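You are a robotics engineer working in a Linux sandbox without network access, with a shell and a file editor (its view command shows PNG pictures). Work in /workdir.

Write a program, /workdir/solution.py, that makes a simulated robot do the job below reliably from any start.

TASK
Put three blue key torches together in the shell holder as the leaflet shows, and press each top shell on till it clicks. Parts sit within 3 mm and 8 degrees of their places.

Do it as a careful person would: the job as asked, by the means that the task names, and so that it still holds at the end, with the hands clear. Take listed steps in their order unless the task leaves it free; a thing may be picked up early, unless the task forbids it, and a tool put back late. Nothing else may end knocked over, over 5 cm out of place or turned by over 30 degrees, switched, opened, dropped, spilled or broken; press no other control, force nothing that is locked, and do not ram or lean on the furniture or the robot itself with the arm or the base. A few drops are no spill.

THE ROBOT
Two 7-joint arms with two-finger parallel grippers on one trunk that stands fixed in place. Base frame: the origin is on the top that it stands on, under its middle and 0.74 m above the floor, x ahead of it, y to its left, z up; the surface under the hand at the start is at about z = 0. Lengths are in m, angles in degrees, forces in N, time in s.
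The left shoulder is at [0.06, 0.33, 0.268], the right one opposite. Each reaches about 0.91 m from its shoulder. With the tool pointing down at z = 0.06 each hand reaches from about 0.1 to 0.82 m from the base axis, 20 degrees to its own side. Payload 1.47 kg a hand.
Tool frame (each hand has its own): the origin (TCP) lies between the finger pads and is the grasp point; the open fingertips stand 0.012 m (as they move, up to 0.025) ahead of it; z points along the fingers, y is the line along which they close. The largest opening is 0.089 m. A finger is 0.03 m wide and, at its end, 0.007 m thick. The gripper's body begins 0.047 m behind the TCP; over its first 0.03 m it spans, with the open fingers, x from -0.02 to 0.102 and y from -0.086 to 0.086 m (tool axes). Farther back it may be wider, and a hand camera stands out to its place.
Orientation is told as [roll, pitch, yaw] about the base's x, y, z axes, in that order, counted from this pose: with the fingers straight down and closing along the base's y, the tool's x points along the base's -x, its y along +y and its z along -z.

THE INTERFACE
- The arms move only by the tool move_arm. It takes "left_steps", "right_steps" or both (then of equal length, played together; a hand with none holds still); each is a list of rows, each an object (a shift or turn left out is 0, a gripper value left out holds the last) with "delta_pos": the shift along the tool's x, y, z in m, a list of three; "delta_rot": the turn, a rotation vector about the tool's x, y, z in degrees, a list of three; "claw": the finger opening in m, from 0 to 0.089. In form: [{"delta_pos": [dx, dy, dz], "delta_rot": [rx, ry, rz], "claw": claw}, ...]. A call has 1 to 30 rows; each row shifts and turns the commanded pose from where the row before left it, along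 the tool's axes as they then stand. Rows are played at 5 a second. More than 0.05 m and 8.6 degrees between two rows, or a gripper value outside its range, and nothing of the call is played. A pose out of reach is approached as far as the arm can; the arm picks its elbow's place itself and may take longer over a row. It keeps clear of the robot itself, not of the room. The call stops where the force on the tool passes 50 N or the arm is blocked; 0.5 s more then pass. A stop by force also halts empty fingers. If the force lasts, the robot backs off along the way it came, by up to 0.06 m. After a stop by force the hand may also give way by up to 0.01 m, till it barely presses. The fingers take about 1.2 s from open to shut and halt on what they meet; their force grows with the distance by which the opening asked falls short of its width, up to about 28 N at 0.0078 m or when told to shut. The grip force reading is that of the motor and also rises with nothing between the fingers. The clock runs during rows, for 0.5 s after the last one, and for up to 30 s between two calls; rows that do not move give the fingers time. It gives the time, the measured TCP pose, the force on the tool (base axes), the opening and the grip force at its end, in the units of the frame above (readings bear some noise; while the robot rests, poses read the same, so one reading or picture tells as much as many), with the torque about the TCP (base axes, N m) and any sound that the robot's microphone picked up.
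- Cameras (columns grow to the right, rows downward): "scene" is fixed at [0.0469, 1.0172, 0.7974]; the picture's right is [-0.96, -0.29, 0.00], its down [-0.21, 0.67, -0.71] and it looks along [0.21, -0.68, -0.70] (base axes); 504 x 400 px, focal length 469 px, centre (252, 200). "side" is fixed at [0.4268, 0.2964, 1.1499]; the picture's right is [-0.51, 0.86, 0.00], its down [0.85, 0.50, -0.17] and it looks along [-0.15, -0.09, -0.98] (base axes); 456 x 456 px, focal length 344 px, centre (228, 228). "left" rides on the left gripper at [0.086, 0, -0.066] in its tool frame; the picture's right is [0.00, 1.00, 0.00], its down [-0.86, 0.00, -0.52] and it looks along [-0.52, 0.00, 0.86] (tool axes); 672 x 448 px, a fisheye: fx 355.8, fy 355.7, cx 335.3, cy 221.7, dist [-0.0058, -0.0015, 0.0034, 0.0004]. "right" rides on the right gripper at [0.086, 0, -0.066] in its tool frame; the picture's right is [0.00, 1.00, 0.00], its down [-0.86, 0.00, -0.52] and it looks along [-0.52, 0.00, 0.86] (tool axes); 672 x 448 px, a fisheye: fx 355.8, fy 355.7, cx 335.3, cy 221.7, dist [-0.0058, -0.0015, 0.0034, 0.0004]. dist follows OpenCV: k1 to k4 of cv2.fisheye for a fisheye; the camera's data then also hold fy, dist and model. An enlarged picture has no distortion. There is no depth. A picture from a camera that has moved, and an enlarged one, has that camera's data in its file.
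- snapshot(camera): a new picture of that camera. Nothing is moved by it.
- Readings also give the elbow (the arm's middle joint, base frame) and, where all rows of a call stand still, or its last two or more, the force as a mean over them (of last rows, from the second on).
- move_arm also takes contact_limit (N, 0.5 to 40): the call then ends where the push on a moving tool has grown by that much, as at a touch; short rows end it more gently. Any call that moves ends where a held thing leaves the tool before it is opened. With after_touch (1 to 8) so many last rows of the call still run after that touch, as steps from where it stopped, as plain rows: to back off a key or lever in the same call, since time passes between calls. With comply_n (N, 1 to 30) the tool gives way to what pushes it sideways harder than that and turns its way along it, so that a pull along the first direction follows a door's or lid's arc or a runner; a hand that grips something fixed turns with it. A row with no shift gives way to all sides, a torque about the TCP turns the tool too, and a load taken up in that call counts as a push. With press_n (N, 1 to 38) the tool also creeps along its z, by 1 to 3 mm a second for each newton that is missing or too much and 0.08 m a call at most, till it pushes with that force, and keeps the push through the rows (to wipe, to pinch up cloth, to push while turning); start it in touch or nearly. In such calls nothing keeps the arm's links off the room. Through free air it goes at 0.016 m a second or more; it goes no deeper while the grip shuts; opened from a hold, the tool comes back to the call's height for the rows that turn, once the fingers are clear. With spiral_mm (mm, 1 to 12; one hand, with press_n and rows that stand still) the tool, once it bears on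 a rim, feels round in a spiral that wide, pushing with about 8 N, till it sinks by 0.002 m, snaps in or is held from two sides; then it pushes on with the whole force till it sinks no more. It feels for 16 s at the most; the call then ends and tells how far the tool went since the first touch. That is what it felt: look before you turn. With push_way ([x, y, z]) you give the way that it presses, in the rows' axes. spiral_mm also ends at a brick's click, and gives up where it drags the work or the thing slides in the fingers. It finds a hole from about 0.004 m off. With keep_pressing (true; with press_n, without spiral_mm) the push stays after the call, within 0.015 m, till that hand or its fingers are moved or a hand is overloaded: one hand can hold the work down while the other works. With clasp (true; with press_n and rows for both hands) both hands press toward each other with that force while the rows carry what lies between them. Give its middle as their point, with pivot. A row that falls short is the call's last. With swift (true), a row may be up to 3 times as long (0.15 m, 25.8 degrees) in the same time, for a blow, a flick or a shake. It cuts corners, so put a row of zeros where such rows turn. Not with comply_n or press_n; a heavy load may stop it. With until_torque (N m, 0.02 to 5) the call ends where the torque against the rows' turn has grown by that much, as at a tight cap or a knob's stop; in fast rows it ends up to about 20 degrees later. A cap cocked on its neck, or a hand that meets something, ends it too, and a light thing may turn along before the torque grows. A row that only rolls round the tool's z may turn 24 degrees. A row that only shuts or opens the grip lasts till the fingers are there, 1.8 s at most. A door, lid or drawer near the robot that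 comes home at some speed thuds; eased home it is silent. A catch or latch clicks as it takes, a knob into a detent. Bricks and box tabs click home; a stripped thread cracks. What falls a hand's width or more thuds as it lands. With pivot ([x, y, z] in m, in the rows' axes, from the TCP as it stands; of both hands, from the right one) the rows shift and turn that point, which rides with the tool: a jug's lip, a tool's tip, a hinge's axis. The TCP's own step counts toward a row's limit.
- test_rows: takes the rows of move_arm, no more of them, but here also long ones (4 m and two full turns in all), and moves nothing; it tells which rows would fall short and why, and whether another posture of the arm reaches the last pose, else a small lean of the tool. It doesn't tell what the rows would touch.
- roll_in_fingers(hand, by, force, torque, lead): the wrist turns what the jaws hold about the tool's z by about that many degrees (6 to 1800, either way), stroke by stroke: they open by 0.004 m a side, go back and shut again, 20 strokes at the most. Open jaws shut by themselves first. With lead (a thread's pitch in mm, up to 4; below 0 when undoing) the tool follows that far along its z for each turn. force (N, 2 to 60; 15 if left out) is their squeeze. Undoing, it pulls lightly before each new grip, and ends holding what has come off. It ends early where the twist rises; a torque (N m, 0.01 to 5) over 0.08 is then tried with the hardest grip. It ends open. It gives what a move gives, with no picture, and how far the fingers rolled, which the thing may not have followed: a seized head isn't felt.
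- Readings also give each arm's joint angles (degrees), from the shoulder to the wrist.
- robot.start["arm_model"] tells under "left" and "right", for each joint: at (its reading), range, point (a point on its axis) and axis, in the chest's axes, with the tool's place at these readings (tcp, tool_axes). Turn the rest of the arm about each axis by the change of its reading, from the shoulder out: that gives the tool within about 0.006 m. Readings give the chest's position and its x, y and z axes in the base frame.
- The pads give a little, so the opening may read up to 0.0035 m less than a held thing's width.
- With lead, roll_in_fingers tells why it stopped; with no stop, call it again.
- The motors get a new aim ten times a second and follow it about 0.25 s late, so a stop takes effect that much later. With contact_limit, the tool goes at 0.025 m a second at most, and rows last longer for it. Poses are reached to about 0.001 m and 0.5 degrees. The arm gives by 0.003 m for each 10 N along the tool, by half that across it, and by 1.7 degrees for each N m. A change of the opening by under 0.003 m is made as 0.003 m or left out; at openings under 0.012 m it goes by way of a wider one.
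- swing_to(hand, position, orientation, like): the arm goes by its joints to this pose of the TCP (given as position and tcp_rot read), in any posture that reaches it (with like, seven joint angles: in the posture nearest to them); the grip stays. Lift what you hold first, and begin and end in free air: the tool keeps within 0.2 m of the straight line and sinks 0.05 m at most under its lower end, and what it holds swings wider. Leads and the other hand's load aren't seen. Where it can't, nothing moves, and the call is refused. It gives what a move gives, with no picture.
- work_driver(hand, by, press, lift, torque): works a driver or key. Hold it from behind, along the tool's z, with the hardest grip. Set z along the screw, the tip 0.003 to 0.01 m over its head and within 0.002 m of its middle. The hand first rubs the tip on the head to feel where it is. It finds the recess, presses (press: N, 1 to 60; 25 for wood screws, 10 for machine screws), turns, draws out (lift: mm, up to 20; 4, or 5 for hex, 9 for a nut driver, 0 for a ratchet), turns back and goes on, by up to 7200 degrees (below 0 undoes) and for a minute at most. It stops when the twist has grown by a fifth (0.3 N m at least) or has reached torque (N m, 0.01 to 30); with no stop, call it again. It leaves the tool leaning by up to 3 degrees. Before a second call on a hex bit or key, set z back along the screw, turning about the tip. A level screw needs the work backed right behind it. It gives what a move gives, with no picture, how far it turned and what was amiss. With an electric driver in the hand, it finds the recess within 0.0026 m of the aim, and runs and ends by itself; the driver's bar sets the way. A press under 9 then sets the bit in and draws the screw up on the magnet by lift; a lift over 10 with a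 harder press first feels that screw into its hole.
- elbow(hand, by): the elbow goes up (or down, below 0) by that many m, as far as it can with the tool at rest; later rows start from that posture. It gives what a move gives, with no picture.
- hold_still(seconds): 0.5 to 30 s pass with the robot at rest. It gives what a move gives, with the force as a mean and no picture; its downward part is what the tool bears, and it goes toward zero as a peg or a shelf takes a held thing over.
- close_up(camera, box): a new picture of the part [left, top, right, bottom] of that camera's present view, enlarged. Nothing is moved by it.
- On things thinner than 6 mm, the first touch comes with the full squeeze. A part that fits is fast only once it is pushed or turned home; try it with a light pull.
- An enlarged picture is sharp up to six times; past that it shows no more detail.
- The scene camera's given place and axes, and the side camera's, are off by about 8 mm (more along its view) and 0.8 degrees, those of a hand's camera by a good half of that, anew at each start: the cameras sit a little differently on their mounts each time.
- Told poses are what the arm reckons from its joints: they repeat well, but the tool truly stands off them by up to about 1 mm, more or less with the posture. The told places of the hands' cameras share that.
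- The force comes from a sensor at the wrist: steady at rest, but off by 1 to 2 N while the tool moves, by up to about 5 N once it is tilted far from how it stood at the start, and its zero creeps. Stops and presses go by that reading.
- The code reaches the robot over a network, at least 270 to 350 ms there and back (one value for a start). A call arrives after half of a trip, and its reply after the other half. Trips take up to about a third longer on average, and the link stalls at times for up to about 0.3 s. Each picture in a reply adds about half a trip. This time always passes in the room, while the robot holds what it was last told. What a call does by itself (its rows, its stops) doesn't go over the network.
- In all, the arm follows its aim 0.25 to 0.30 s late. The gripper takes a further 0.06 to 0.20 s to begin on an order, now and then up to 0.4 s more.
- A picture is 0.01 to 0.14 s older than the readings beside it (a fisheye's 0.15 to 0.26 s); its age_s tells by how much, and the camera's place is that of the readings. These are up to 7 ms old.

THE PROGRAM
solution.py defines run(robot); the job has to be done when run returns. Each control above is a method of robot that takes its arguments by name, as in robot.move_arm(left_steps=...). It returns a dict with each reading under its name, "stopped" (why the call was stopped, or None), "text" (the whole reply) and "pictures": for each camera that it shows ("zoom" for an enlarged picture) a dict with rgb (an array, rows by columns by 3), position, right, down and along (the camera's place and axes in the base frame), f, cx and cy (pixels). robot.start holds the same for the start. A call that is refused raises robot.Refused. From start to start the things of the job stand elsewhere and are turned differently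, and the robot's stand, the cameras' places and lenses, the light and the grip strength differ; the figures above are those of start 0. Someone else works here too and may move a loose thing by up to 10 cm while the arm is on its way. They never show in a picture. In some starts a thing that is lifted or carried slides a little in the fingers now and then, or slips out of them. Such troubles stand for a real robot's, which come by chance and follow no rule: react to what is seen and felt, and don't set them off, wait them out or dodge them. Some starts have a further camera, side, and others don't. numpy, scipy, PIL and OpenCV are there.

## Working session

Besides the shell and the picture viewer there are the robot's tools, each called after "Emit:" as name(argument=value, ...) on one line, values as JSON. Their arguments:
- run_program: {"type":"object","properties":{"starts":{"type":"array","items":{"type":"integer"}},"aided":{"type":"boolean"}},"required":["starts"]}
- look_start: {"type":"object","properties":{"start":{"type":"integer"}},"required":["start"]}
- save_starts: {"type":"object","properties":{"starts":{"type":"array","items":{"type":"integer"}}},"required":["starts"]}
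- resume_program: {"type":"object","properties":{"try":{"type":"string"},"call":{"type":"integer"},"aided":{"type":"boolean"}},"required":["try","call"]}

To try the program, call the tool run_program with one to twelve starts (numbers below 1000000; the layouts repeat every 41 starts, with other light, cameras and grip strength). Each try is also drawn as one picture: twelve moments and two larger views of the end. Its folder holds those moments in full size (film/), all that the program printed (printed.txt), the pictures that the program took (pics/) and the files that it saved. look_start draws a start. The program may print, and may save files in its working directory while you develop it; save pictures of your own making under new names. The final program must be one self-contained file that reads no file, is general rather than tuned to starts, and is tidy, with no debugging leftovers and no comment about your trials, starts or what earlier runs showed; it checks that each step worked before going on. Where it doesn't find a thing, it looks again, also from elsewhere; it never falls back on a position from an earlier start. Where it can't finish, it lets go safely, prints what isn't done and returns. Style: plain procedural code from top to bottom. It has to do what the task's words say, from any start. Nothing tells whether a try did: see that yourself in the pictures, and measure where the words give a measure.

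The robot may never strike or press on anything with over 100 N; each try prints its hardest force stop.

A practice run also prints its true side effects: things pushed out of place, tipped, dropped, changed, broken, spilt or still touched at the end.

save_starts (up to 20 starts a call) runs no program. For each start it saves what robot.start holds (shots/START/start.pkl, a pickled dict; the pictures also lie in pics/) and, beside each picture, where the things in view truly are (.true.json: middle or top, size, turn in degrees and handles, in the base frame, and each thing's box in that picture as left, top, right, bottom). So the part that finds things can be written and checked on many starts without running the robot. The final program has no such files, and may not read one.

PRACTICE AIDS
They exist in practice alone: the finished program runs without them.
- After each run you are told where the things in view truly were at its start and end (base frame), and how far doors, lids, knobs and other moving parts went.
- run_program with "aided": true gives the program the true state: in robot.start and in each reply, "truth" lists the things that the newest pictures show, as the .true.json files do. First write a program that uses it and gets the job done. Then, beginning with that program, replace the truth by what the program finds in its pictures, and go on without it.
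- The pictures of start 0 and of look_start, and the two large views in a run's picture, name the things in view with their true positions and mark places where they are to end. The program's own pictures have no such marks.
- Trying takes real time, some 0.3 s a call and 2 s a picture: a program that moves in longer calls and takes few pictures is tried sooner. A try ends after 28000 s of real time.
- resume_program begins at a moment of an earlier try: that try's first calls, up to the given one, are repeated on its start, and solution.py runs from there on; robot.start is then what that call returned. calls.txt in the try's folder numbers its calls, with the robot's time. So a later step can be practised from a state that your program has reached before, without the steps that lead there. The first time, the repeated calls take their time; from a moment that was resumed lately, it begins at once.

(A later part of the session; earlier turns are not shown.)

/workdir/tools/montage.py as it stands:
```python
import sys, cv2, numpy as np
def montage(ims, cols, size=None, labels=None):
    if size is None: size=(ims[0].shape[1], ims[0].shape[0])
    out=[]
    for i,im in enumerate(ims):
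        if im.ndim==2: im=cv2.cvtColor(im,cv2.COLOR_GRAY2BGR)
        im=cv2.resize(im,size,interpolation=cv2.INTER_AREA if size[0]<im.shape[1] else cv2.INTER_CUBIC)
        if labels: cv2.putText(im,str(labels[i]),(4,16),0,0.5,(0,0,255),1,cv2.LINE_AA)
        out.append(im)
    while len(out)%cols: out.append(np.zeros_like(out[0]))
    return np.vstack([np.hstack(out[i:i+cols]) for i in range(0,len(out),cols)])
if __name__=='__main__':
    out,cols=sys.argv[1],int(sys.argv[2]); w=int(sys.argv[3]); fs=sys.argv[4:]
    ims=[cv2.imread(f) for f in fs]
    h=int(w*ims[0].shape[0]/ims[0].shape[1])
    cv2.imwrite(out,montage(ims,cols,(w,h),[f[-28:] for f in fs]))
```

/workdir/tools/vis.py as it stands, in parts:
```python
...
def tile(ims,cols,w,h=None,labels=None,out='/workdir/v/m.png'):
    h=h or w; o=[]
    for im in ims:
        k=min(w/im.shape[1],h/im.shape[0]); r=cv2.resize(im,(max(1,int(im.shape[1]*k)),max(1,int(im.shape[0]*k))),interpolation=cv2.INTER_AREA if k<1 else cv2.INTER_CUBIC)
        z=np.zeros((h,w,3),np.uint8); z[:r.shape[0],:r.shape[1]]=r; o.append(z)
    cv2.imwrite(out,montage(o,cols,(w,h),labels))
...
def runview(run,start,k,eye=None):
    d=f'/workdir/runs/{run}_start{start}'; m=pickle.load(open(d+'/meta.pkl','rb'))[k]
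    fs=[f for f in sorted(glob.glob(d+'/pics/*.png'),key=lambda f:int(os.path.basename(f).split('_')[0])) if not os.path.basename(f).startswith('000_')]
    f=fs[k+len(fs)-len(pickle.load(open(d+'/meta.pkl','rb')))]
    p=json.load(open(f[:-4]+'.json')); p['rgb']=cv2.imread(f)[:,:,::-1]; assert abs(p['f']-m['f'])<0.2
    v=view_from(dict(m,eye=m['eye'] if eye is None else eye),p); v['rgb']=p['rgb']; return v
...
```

View /workdir/start0/pics/000_side.png

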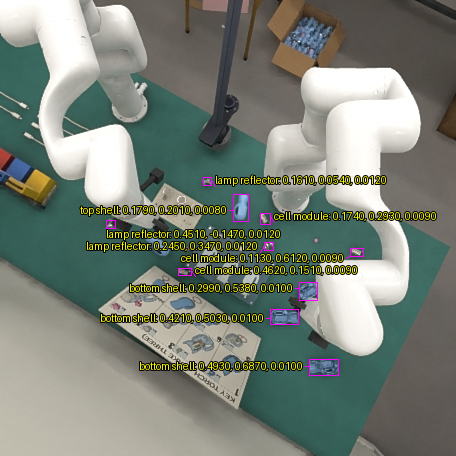

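```bash
cd /workdir; cat tools/vis.py; ls runs/014_start0 runs/014_start0/film; cat runs/014_start0/log.txt | cut -c1-220 | head -150
```

```text
import sys,glob,pickle
sys.path.insert(0,'/workdir/tools')
from montage import montage
for f in sorted(glob.glob('/workdir/src/[0-8]*.py')): exec(compile(open(f).read(),f,'exec'))
def load(run): return pickle.load(open(glob.glob(f'/workdir/runs/{run}*/shots.pkl')[0],'rb'))
def oldview(s):
    he=np.load(f"/workdir/tools/he0_{s['hand']}.npy")[:6]
    A=np.stack([s['right'],s['down'],s['along']],1); U,_,V=np.linalg.svd(A); T=np.eye(4); T[:3,:3]=U@V; T[:3,3]=np.array(s['position'])*1000
    img=cv2.GaussianBlur(s['rgb'].astype(np.float32),(0,0),1.0)
    return dict(f=s['f'],centre=np.array([s['cx'],s['cy']])-0.5,told=T,pose=T@pose_from(he),image=img,rgb=s['rgb'],faint=2.5,screens=np.zeros((0,3,3)))
def draw(view,items,scale=1.0,crop=True,flip=True):
    im=cv2.resize(np.ascontiguousarray(view['rgb'][:,:,::-1]),None,fx=scale,fy=scale,interpolation=cv2.INTER_CUBIC); allp=[]
    for k,(model,T) in enumerate(items):
        pts,n=edge_samples(model,T,view,2000)
        uv=(pixels(view,apply(T,pts))+0.5)*scale-0.5; allp.append(uv)
        for u in uv: cv2.circle(im,(int(u[0]*16),int(u[1]*16)),10,[(0,0,255),(0,255,255),(255,0,255)][k%3],-1,cv2.LINE_AA,4)
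    allp=np.vstack(allp)
    if crop and len(allp):
        lo=np.maximum(allp.min(0)-15,0).astype(int); hi=(allp.max(0)+15).astype(int); im=im[lo[1]:hi[1],lo[0]:hi[0]]
    return np.ascontiguousarray(im[::-1,::-1]) if flip else im
def tile(ims,cols,w,h=None,labels=None,out='/workdir/v/m.png'):
    h=h or w; o=[]
    for im in ims:
        k=min(w/im.shape[1],h/im.shape[0]); r=cv2.resize(im,(max(1,int(im.shape[1]*k)),max(1,int(im.shape[0]*k))),interpolation=cv2.INTER_AREA if k<1 else cv2.INTER_CUBIC)
        z=np.zeros((h,w,3),np.uint8); z[:r.shape[0],:r.shape[1]]=r; o.append(z)
    cv2.imwrite(out,montage(o,cols,(w,h),labels))
def shapefit(build,p0,psig,views,T0,spreads=(1.2,0.7,0.4,-1,0.3,0.2,0.15,0.12),count=2500,vsig=(0.5,0.5,0.4,0.1,0.1,0.15),gsig=(2,2,.3,.3,.3,2)):
    """fit shape parameters together with one common and one per-view pose"""
    p0=np.array(p0,float); p=p0.copy(); g=np.zeros(6); x=np.zeros((len(views),6)); nv=len(views)
    free=False
    for spread in spreads:
        if spread<0: free=True; continue
        m=build(p); dm=[build(p+d)['points'] for d in 0.01*np.eye(len(p))]
        J=[];PL=[];SU=[]
        for i,v in enumerate(views):
            pl=lambda g,xi: inverse(v['pose'])@T0@pose_from(g)@pose_from(xi)
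            T=pl(g,x[i]); pts,n=edge_samples(m,T,v,count)
            a,b=m['points'][m['edges'][:,0]],m['points'][m['edges'][:,1]]; ab=b-a
            ks=[];ts=[]
            for q in pts:
                t=np.clip(((q-a)*ab).sum(1)/((ab*ab).sum(1)+1e-12),0,1); k=norm(a+ab*t[:,None]-q).argmin(); ks.append(k); ts.append(t[k])
            ks=np.array(ks); ts=np.array(ts)[:,None]; at=lambda P:P[m['edges'][ks,0]]*(1-ts)+P[m['edges'][ks,1]]*ts
            seen=apply(T,pts); grain=np.median(seen[:,2])/v['f']; sp=pixels(v,seen)
            off=lambda T,P:((pixels(v,apply(T,P))-sp)*n).sum(1)*grain
            places,sure=edge_offers(v,sp,n,int(2.5*spread/grain)+2)
            j=np.zeros((len(pts),len(p)+6+6*nv))
            for k in range(len(p)): j[:,k]=off(T,at(dm[k]))/0.01
            for k,d in enumerate(0.01*np.eye(6)): j[:,len(p)+k]=off(pl(g+d,x[i]),pts)/0.01; j[:,len(p)+6+6*i+k]=off(pl(g,x[i]+d),pts)/0.01
            J.append(j);PL.append(places*grain);SU.append(sure)
        J=np.vstack(J);PL=np.vstack(PL);SU=np.vstack(SU)
        z0=np.r_[p-p0,g,x.ravel()]; z=z0.copy(); lee=np.r_[(psig if free else 1e-4)*np.ones(len(p)),gsig,np.tile(vsig,nv)]
        for width in np.geomspace(spread,max(0.45*spread,0.08),10):
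            mi=PL-(J@(z-z0))[:,None]; vo=SU*np.exp(-.5*(mi/width)**2); found=vo.max(1).mean(); vo/=vo.sum(1,keepdims=True)+0.25
            tr=0.3/(0.03+0.5*width)**2
            z+=np.linalg.solve(tr*(J.T*vo.sum(1))@J+np.diag(1/lee**2),tr*J.T@(vo*mi).sum(1)-z/lee**2)
        p=p0+z[:len(p)]; g=z[len(p):len(p)+6]; x=z[len(p)+6:].reshape(nv,6)
    print('found',round(found,3),'g',np.round(g,2)); print(np.round(x,2))
    return p,[inverse(v['pose'])@T0@pose_from(g)@pose_from(x[i]) for i,v in enumerate(views)]
np.set_printoptions(suppress=True,linewidth=160)
def rect(view,T,F,ext,res=0.04,grid=2):
    """picture of the plane z=0 of frame F (in the model's frame); T is the model in the camera's frame"""
    us=np.arange(ext[0],ext[1],res); vs=np.arange(ext[3],ext[2],-res); U,W=np.meshgrid(us,vs)
    uv=pixels(view,apply(T@F,np.stack([U,W,0*U],-1))).astype(np.float32)
    im=cv2.remap(np.ascontiguousarray(view['rgb'][:,:,::-1]),uv,None,cv2.INTER_CUBIC); o=im.copy()
    for u in range(int(np.ceil(ext[0]/grid))*grid,int(ext[1])+1,grid):
        x=int(round((u-ext[0])/res)); cv2.line(o,(x,0),(x,len(vs)),(0,255,255),1); cv2.putText(im,str(u),(x+2,12),0,0.45,(0,0,255),1,cv2.LINE_AA)
    for v in range(int(np.ceil(ext[2]/grid))*grid,int(ext[3])+1,grid):
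        y=int(round((ext[3]-v)/res)); cv2.line(o,(0,y),(len(us),y),(0,255,255),1); cv2.putText(im,str(v),(2,y-2),0,0.45,(0,0,255),1,cv2.LINE_AA)
    return cv2.addWeighted(im,0.8,o,0.2,0)
import json,os,re
def picview(f,gap=88.9):
    p=json.load(open(f[:-4]+'.json')); p['rgb']=cv2.imread(f)[:,:,::-1]
    M=shift(86.3,0,-65.9)@turn(-24.4,-24.4,87.6)
    v=view_from(dict(pose=camera_pose(p)@inverse(M),eye=M,gap=gap),p); v['rgb']=p['rgb']; return v
def runpics(run,start,pat='*'): return sorted(glob.glob(f'/workdir/runs/{run}_start{start}/pics/{pat}.png'))
def truth(n):
    d={}
    for f in glob.glob(f'/workdir/shots/{n}/pics/*.true.json'):
        j=json.load(open(f))
        for t in (j if isinstance(j,list) else j.get('things',j)): d[(t['name'],tuple(t['centre']))]=t
    return list(d.values())
def trace(*a): print(*a)
np.set_printoptions(precision=2)
def runview(run,start,k,eye=None):
    d=f'/workdir/runs/{run}_start{start}'; m=pickle.load(open(d+'/meta.pkl','rb'))[k]
    fs=[f for f in sorted(glob.glob(d+'/pics/*.png'),key=lambda f:int(os.path.basename(f).split('_')[0])) if not os.path.basename(f).startswith('000_')]
    f=fs[k+len(fs)-len(pickle.load(open(d+'/meta.pkl','rb')))]
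    p=json.load(open(f[:-4]+'.json')); p['rgb']=cv2.imread(f)[:,:,::-1]; assert abs(p['f']-m['f'])<0.2
    v=view_from(dict(m,eye=m['eye'] if eye is None else eye),p); v['rgb']=p['rgb']; return v
def runworld(run,start): return pickle.load(open(f'/workdir/runs/{run}_start{start}/world.pkl','rb'))
runs/014_start0:
calls.txt
film
film.png
log.txt
meta.pkl
pics
printed.txt
solution.py
world_118.pkl
world_140.pkl
world_162.pkl
world_184.pkl
world_207.pkl
world_74.pkl
world_96.pkl

runs/014_start0/film:
00_0s.png
01_25s.png
02_60s.png
03_83s.png
04_102s.png
05_123s.png
06_157s.png
07_190s.png
08_223s.png
09_267s.png
10_333s.png
11_376s.png
[0] [1] [2] holder 0.82
holder [388.68 267.42  12.8    0.34   0.48  -0.47] leaflet [511. 262.   0.   0.   0.  -3.]
[3] sight right 180 [380.99 267.57   1.2   -0.02  -0.09   0.21] 0.82
[4] sight right 250 [387.81 264.8    4.36  -0.03   0.12   0.22] 0.81
[5] sight right 290 [387.04 268.64   2.05   0.29  -0.07   0.3 ] 0.85
[6] sight right 180 [378.82 265.44   4.39   0.11  -0.14   0.18] 0.83
[7] sight right 110 [377.08 273.2    4.5    0.21  -0.24   0.19] 0.84
[8] sight right 70 [382.22 274.4    1.07   0.27   0.34   0.26] 0.84
calibrated right [ 1.42 -3.6  -6.9   0.06 -0.03  0.31 -4.59  3.11 -4.47 -0.23 -0.42  0.39] 0.22
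[9] pads [-0.24 -0.26 -0.15  0.07] 0.61
calibrated right [ 0.37 -0.47  0.08 -0.1  -0.08 -0.04  0.02  0.03 -0.07 -0.05 -0.08  0.02] 0.22
[10] sight left 180 [386.62 269.95  12.02   0.14   0.11  -0.44] 0.79
[11] sight left 250 [384.93 273.78  10.55  -0.32  -0.2   -0.46] 0.83
[12] sight left 290 [385.22 272.56  12.14  -0.01  -0.24  -0.53] 0.81
[13] sight left 180 [388.93 268.03   9.98  -0.18   0.12  -0.48] 0.84
[14] sight left 110 [385.4  265.83  10.23   0.06   0.21  -0.56] 0.83
[15] sight left 70 [382.95 267.37  12.23   0.1   -0.08  -0.63] 0.82
calibrated left [-0.56  3.33  3.97  0.18  0.16 -0.51  0.27 -0.82 -0.   -0.08 -0.03  0.03] 0.15
[16] pads [-0.07 -0.51 -0.53  0.43] 0.55
calibrated left [ 0.76 -0.46  0.46 -0.09 -0.18 -0.08 -0.05  0.02 -0.31  0.04 -0.03  0.03] 0.21
holder [384.31 269.82   8.     0.02  -0.08   0.  ] leaflet [505. 265.   0.   0.   0.  -3.]
[17] [18] identify pale [465.26 148.51] [('cell', (0.79)), ('cell', (0.51)), ('cell', (0.19)), ('refl', (0.2)), ('refl', (0.2)), ('refl', (0.19))]
  found cell module [461.79 150.79  -1.1   -0.1    0.08 100.76] 100.76 0.79
  found cell module [468.01 143.74  -0.45  -1.45   1.04 -79.32] -79.33 0.51
[19] identify pink [395.02 119.51] [('butt', (0.72)), ('butt', (0.27)), ('butt', (0.18))]
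  found button [394.56 117.78   0.02   0.32   0.06  58.58] 58.58 0.72
[20] identify pale [244.8 346.2] [('cell', (0.17)), ('cell', (0.16)), ('cell', (0.14)), ('refl', (0.72)), ('refl', (0.21)), ('refl', (0.21))]
  found reflector [244.37 346.77  10.45  -4.31 -13.38 -33.64] -33.78 0.72
[21] identify pale [433.03  38.39] [('cell', (0.18)), ('cell', (0.13)), ('cell', (0.13)), ('refl', (0.27)), ('refl', (0.17)), ('refl', (0.17))]
[22] identify blue [181.55 203.37] [('bott', (0.13)), ('bott', (0.1)), ('bott', (0.09)), ('top ', (0.77)), ('top ', (0.14)), ('top ', (0.13))]
  found top shell [ 178.67  204.03  -15.38    0.22    0.19 -159.34] -159.34 0.77
[23] identify pale [173.27 287.87] [('cell', (0.81)), ('cell', (0.45)), ('cell', (0.25)), ('refl', (0.19)), ('refl', (0.17)), ('refl', (0.15))]
  found cell module [173.03 292.43  -1.32   0.3    0.31  59.37] 59.38 0.81
  found cell module [ 173.97  282.45   -0.58    0.04   -0.2  -120.76] -120.76 0.45
[24] identify blue [423.85 505.06] [('bott', (0.59)), ('bott', (0.1)), ('bott', (0.1)), ('top ', (0.41)), ('top ', (0.17)), ('top ', (0.14))]
  found bottom shell [423.62 503.95   0.18   0.48  -0.28 121.58] 121.58 0.59
[25] identify blue [433.74  29.06] [('bott', (0.15)), ('bott', (0.1)), ('bott', (0.07)), ('top ', (0.8)), ('top ', (0.16)), ('top ', (0.1))]
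  found top shell [ 431.63   28.02  -15.46   -0.41    1.12 -100.92] -100.93 0.8
[26] identify tray [293.89  18.11] [('swiv', (0.59)), ('swiv', (0.56)), ('swiv', (0.54)), ('swiv', (0.5)), ('swiv', (0.47)), ('swiv', (0.46)), ('swiv', (0.44)), ('swiv', (0.4))]
  found swivel ring [268.28 -41.83  11.71   0.42  -0.2    0.33] 0.33 0.59
  found swivel ring [268.2   14.24  11.66   0.57  -0.36   0.42] 0.42 0.56
  found swivel ring [268.1   70.3   11.55   0.44  -0.52   0.65] 0.64 0.54
[27] identify blue [307.72 541.29] [('bott', (0.65)), ('bott', (0.12)), ('bott', (0.12)), ('top ', (0.44)), ('top ', (0.25)), ('top ', (0.25))]
[28] identify pink [151.07 474.59] [('butt', (0.55)), ('butt', (0.28)), ('butt', (0.18))]
  found button [148.02 476.49   0.13   0.9   -0.59 -86.11] -86.11 0.55
[29] [30] identify blue [301.95 538.1 ] [('bott', (0.68)), ('bott', (0.11)), ('bott', (0.11)), ('top ', (0.41)), ('top ', (0.15)), ('top ', (0.15))]
  found bottom shell [302.03 540.1    0.73   0.44  -0.07 149.28] 149.28 0.68
[31] identify pink [162.73 561.62] [('butt', (0.73)), ('butt', (0.25)), ('butt', (0.21))]
  found button [161.74 560.31  -0.6    0.     1.17  88.75] 88.76 0.73
[32] identify pale [115.39 608.96] [('cell', (0.78)), ('cell', (0.4)), ('cell', (0.38)), ('refl', (0.24)), ('refl', (0.23)), ('refl', (0.22))]
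  found cell module [113.62 611.05  -1.23   0.09   0.66  92.82] 92.82 0.78
[33] [34] identify pale [161.42  54.12] [('cell', (0.17)), ('cell', (0.15)), ('cell', (0.13)), ('refl', (0.69)), ('refl', (0.17)), ('refl', (0.15))]
  found reflector [161.56  54.1   10.81  15.84  -7.09 129.35] 130.09 0.69
[35] identify blue [ 292.49 -158.72] [('bott', (0.13)), ('bott', (0.09)), ('bott', (0.08)), ('top ', (0.68)), ('top ', (0.14)), ('top ', (0.11))]
[36] [37] identify blue [492.91 688.77] [('bott', (0.66)), ('bott', (0.13)), ('bott', (0.11)), ('top ', (0.48)), ('top ', (0.16)), ('top ', (0.14))]
  found bottom shell [490.82 685.01   1.41  -0.    -0.27 -55.27] -55.27 0.66
[38] [39] identify pale [ 453.44 -149.19] [('cell', (0.18)), ('cell', (0.16)), ('cell', (0.15)), ('refl', (0.73)), ('refl', (0.19)), ('refl', (0.19))]
  found reflector [ 451.94 -147.64   10.64    3.55  -13.78   30.82] 31.01 0.73
[40] identify blue [ 306.07 -167.94] [('bott', (0.14)), ('bott', (0.09)), ('bott', (0.08)), ('top ', (0.74)), ('top ', (0.14)), ('top ', (0.08))]
  found top shell [ 307.19 -169.76  -15.68    0.88    0.29   32.91] 32.91 0.74
=== saved at call 74 cpu 39.41
bottom shell 1 [0.0, 0.0, 0.0]
[41]   take bottom shell left [424.02 504.44  -0.41  -0.19  -0.04 121.47] moved [ 0.2  -0.6  -0.59 -0.09  0.58 -0.11] 0.71
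    lower 14 [-0.21  0.15 14.19] [-0.1  -0.08 -0.03] [0.2 0.3 0.1] 56.0 None
    lower 5 [ 0.19 -0.05  4.49] [-0.2   0.22 -0.03] [-0.3 -0.2 -0.1] 56.0 None
    lower 0 [-0.31  0.35  0.89] [ 0.4   0.02 -0.03] [0.  0.1 0.1] 56.0 None
  gripped 44.0 22.3 [0.07 0.11 0.19] [-0.31  0.25  0.89]
  lifted 44.0 22.2 [ 0.   0.2 -0.3]
[42]   held [ 0.24  0.63  0.43 -0.13 -0.02  0.02] 0.62
[43]   nest [-0.77  0.21 -0.41  0.12  0.05 -0.09] 0.75
    lower 16 [ 0.52 -0.81 16.14] [-0.07  0.18  0.23] [ 0.2  0.2 -0.3] 44.0 None
    lower 13 [-0.68  0.19 12.74] [-0.27 -0.33 -0.27] [ 0.  -0.2 -0.2] 44.0 None
    lower 10.5 [ 0.32  0.39 10.74] [ 0.33  0.07 -0.27] [-0.1  0.1 -0.1] 44.0 None
    lower 7.5 [ 0.12 -0.01  6.94] [-0.17  0.07  0.23] [ 0.1  0.  -0.2] 44.0 None
    lower -2 [-0.28  0.09  0.34] [-0.07  0.08  0.23] [0.3 0.4 0.3] 44.0 stopped in row 6 (left hand): the force on the tool changed by as much as was asked; the commanded pose now lies on the row's line, as far along as 
  left 0.34
  opened 48.7 [-0.09  0.08  0.19]
[44]   nest [-0.96  0.27  0.06  0.01  0.02 -0.28] 0.69
[45]   check [-0.08  0.05 -0.06  0.03  0.02  0.02] 0.68
=== saved at call 96 cpu 40.58
cell module 1 [None, None, None, None, 0.0]
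[46]   take cell module left [113.61 611.81  -0.69  -0.24   0.1   92.48] moved [ 0.75 -0.03  0.55 -0.56 -0.13 -0.35] 0.87
    lower 14 [ 0.14  0.07 13.9 ] [-0.21  0.02  0.58] [-0.1  0.2  0.1] 25.5 None
    lower 5 [0.14 0.67 4.9 ] [ 0.18 -0.08 -0.42] [-0.2  0.1  0.3] 25.5 None
    lower 0 [-0.56 -0.33  0.4 ] [ 0.18 -0.18  0.08] [0.1 0.2 0. ] 25.5 None
  gripped 14.0 22.4 [-0.02  0.23  0.05] [-0.56 -0.13  0.1 ]
  lifted 14.0 22.5 [ 0.1  0.3 -0.3]
[47]   held [ 0.36  0.59  0.93 -0.09 -0.71 -0.26] 0.79
[48]   nest [-1.21 -0.34 -0.11  0.05  0.17 -0.43] 0.7
    lower 13 [-0.12  1.02 13.62] [-0.25 -0.02 -0.34] [-0.2  0.1  0.2] 14.0 None
    lower 10 [ 0.18 -0.08  9.72] [ 0.26 -0.12  0.17] [-0.1  0.1  0. ] 14.0 None
    lower 7.5 [ 0.18 -0.18  7.62] [-0.24 -0.02  0.16] [-0.1  0.2  0.1] 14.0 None
    lower 4.5 [ 0.08 -0.08  4.02] [ 0.35 -0.12 -0.33] [-0.1  0.   0.1] 14.0 None
    lower -2 [-0.32 -0.18 -0.38] [-0.14  0.18  0.16] [ 0.  -0.2  0.9] 14.0 stopped in row 5 (left hand): the force on the tool changed by as much as was asked; the commanded pose now lies on the row's line, as far along 
  left -0.38
  opened 18.8 [ 0.09 -0.01  0.23]
[49]   nest [-0.91 -0.42  0.19 -0.17  0.07 -0.47] 0.69
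[50]   check [-0.35 -0.36 -0.83  0.05  0.05  0.05] 0.87
=== saved at call 118 cpu 41.52
reflector 1 [None, 1.0, 0.0]
[51]   take reflector left [ 450.84 -147.35   10.45    3.36  -13.64   30.85] moved [-0.82  0.82  0.01 -0.14  0.19  0.04] 0.81
    lower 14 [-0.04 -0.19 13.75] [-0.01 -0.37  0.05] [-0.1  0.2  0.1] 39.2 None
    lower 5 [0.56 0.91 4.85] [0.27 0.23 0.15] [0.1 0.2 0. ] 39.2 None
    lower 0 [-0.44  0.21 -0.05] [ 0.01  0.14 -0.43] [ 0.   0.2 -0.3] 39.2 None
  gripped 27.2 22.0 [-0.05  0.21 -0.12] [-0.44  0.01 -0.05]
  lifted 27.2 22.0 [0.  0.4 0.2]
[52]   held [ 0.03  0.38  0.27 -0.17 -0.25 -0.61] 0.82
[53]   nest [-0.5  -0.85 -0.13 -0.2   0.13 -0.43] 0.67
    lower 15 [ 0.15 -0.17 14.95] [ 0.29 -0.14  0.22] [-0.2  0.2  0.1] 27.2 None
    lower 12 [-0.15  0.13 12.25] [-0.21  0.06 -0.28] [-0.2  0.1  0. ] 27.2 None
    lower 9.5 [ 0.15 -0.27  9.25] [-0.01 -0.04  0.02] [-0.1  0.4  0.1] 27.2 None
    lower 6.5 [0.05 0.23 7.05] [-0.01 -0.04 -0.08] [-0.1  0.   0.2] 27.2 None
    lower -2 [ 0.55 -0.17  0.35] [-0.01 -0.04  0.02] [0.1 0.3 0.7] 27.2 stopped in row 7 (left hand): the force on the tool changed by as much as was asked; the commanded pose now lies on the row's line, as far along as 
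  left 0.35
  opened 33.3 [0.06 0.27 0.25]
[54]   nest [ 0.02  0.18 -0.06 -0.07  0.04 -0.83] 0.67
[55]   check [-0.22 -0.01 -1.29 -1.29 -0.39  0.89] 0.82
=== saved at call 140 cpu 42.84
button 1 [None, None, 0.0]
[56]   take button left [161.13 561.42  -0.54   0.01   0.08  88.26] moved [ 1.09  0.64  0.06 -0.68 -0.72 -0.5 ] 0.88
    lower 14 [-0.46  0.38 13.8 ] [-0.06 -0.04  0.16] [0.  0.4 0.2] 20.7 None
    lower 5 [-0.16 -0.12  5.4 ] [ 0.04 -0.14  0.16] [-0.2  0.1  0. ] 20.7 None
    lower 0 [ 0.84 -0.02 -0.4 ] [0.04 0.36 0.16] [-0.3  0.2  0. ] 20.7 None
  gripped 8.7 28.0 [-0.14  0.37  0.01] [ 0.84 -0.12 -0.4 ]
  lifted 8.7 28.2 [ 0.1  0.2 -0.2]
[57]   held [ 0.11 -0.64 -0.24  0.55  0.57  0.47] 0.3
[58]   nest [ 0.02  0.18 -0.06 -0.07  0.04 -0.83] 0.0
    lower 11 [ 0.48  0.3  11.66] [0.31 0.19 0.34] [ 0.   0.5 -0.2] 0.0 None
    lower 8 [0.58 0.2  7.76] [-0.08 -0.22 -0.26] [0.3 0.1 0.1] 0.0 None
    lower 5.5 [-0.92 -0.3   5.26] [-0.19 -0.12  0.34] [-0.5  0.2  0. ] 0.0 None
    lower 2.5 [0.58 0.3  2.76] [ 0.32  0.08 -0.16] [-0.2  0.1  0.1] 0.0 None
    lower -2 [-0.12  0.1  -2.14] [-0.38  0.18 -0.16] [-0.1  0.2  0.5] 0.0 None
  left -2.14
  opened 14.0 [-1.58  1.73  0.02]
[59]   nest [ 0.84 -1.18 -0.18 -0.24 -0.07  0.77] 0.71
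[60]   check [  0.03  -0.52  -2.6  -13.49   1.36  -7.65] 0.27
=== saved at call 162 cpu 43.76
swivel ring 1 [(0.0), (0.2), (0.3)]
[61]   take swivel ring left [268.35 -40.98  12.14   0.18   0.18   0.07] moved [ 0.08  0.85  0.42 -0.23  0.38 -0.26] 0.77
    lower 14 [-0.62 -0.24 13.65] [-0.38 -0.12  0.27] [ 0.1  0.  -0.1] 41.7 None
    lower 5 [0.08 0.46 4.85] [ 0.32  0.28 -0.13] [-0.1  0.3 -0.3] 41.7 None
    lower 0 [ 0.38 -0.34  0.15] [ 0.11 -0.12 -0.12] [0.2 0.1 0.1] 41.7 None
  gripped 28.8 21.9 [-0.1   0.24  0.23] [0.38 0.06 0.05]
  lifted 28.8 21.6 [ 0.2  0.1 -0.3]
[62]   held [ 0.14  0.03  0.48 -0.11 -0.15 -0.51] 0.73
[63]   nest [ 0.38 -0.62 -0.32 -0.3   0.06  0.77] 0.73
    lower 11 [-0.06  0.07 10.28] [-0.05  0.25  0.2 ] [ 0.   0.2 -0.1] 28.8 None
    lower 8 [ 0.24 -0.03  8.48] [-0.15 -0.24 -0.4 ] [-0.3  0.3 -0.3] 28.8 None
    lower 5.5 [-0.76 -0.43  4.98] [0.45 0.26 0.2 ] [ 0.   0.2 -0.4] 28.8 None
    lower 2.5 [0.44 0.27 2.38] [-0.25 -0.15  0.1 ] [-0.2  0.5  0. ] 28.8 None
```

```bash
cd /workdir; tail -42 runs/014_start0/log.txt | cut -c1-260; cat > /tmp/a.py <<'E'
exec(open('/workdir/tools/vis.py').read())
ims=[]
for k in (43,44,49,54,63,64,65,68,69):
    try:
        v=runview('014',0,k); ims.append(np.ascontiguousarray(v['rgb'][::-1,::-1,::-1]))
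    except Exception as e: print(k,e)
tile(ims,3,500)
E
python /tmp/a.py
```

```text
  lifted 28.8 21.6 [ 0.2  0.1 -0.3]
[62]   held [ 0.14  0.03  0.48 -0.11 -0.15 -0.51] 0.73
[63]   nest [ 0.38 -0.62 -0.32 -0.3   0.06  0.77] 0.73
    lower 11 [-0.06  0.07 10.28] [-0.05  0.25  0.2 ] [ 0.   0.2 -0.1] 28.8 None
    lower 8 [ 0.24 -0.03  8.48] [-0.15 -0.24 -0.4 ] [-0.3  0.3 -0.3] 28.8 None
    lower 5.5 [-0.76 -0.43  4.98] [0.45 0.26 0.2 ] [ 0.   0.2 -0.4] 28.8 None
    lower 2.5 [0.44 0.27 2.38] [-0.25 -0.15  0.1 ] [-0.2  0.5  0. ] 28.8 None
    lower -2 [ 0.94  0.17 -0.32] [-0.25 -0.04 -0.3 ] [-0.3  0.4  0. ] 28.8 stopped in row 3 (left hand): the force on the tool changed by as much as was asked; the commanded pose now lies on the row's line, as far along as the tool got
  left -0.32
  opened 34.7 [-0.03  0.38  0.07]
[64]   nest [ 0.37 -0.92  0.02 -0.59  0.08  0.71] 0.79
[65]   check [ 0.91  0.31 -0.47  0.41  0.77  0.46] 0.76
=== saved at call 184 cpu 44.87
top shell 1 [1.0, (0.7), 0.0]
[66]   take top shell left [ 306.43 -169.99  -15.19    0.91    0.24   32.9 ] moved [-0.76  0.23  0.48  0.02 -0.05 -0.01] 0.76
    lower 14 [ 0.32  0.65 13.76] [ 0.17  0.17 -0.2 ] [-0.3  0.4  0. ] 56.0 None
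    lower 5 [-0.48 -0.75  4.66] [-0.23 -0.02  0.3 ] [ 0.   0.2 -0.3] 56.0 None
    lower 0 [0.42 0.65 0.66] [ 0.17  0.07 -0.2 ] [-0.3  0.1  0.2] 56.0 None
  gripped 42.8 19.5 [-0.36  0.51  1.74] [0.62 0.15 1.16]
  lifted 41.7 15.6 [-0.2  0.5 -0.5]
[67]   held [-0.15 -0.31 -1.46 -4.29  0.11 -0.2 ] 0.68
[68]   nest [ 0.97 -1.2   0.05 -0.16  0.04  0.6 ] 0.64
    lower 10.5 [-0.53 -0.09 10.64] [-0.11 -0.16 -0.29] [ 0.   0.3 -0.1] 41.7 None
    lower 7.5 [0.57 0.01 7.24] [0.09 0.49 0.26] [-0.2  0.3 -0.1] 41.7 None
    lower 5.0 [-0.33 -0.19  5.04] [-0.11 -0.05 -0.2 ] [-0.1  0.2 -0.1] 41.7 None
    lower 2.0 [-0.33 -0.29  2.64] [-0.11 -0.01  0.3 ] [-0.4  0.1  0. ] 41.7 None
    lower -2 [ 0.07 -0.19  1.94] [-0.11 -0.01  0.3 ] [-0.3  0.2  0.7] 41.7 stopped in row 3 (left hand): the force on the tool changed by as much as was asked; the commanded pose now lies on the row's line, as far along as the tool got
  left 1.94
  pressed [ 0.87  0.71 -0.76] [-7.64  1.32 18.48] 0.13, -0.23, -0.27]
right_torque: [0.05, -0.02, 0.0]
right_finger_gap: 0.0456
right_grasp_force: 0.1
right_joint angles: [-5.7, -52.8, -46.2, 124.5, -35.2, 96.5, 37.4]
right_elbow: [-0.1541, -0.3471, 0.474]
left joints allow a turn about the tool's z of: [190.0, -200.0]
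chest position: [-0.0001, -0.0, 0.2679]
chest axes: [[1.0, 0.0, 0.0002], [0.0, 1.0, 0.0002], [-0.0002, -0.0002, 1.0]]
heard: snap
  opened 49.3 [-0.27  0.21  0.12]
[69]   nest [-0.39 -1.76  1.7  -0.26  0.09  1.6 ] 0.4
[70]   check [ 1.02  0.75 -1.18  0.47  0.05 -1.02] 0.88
=== saved at call 207 cpu 46.39
```

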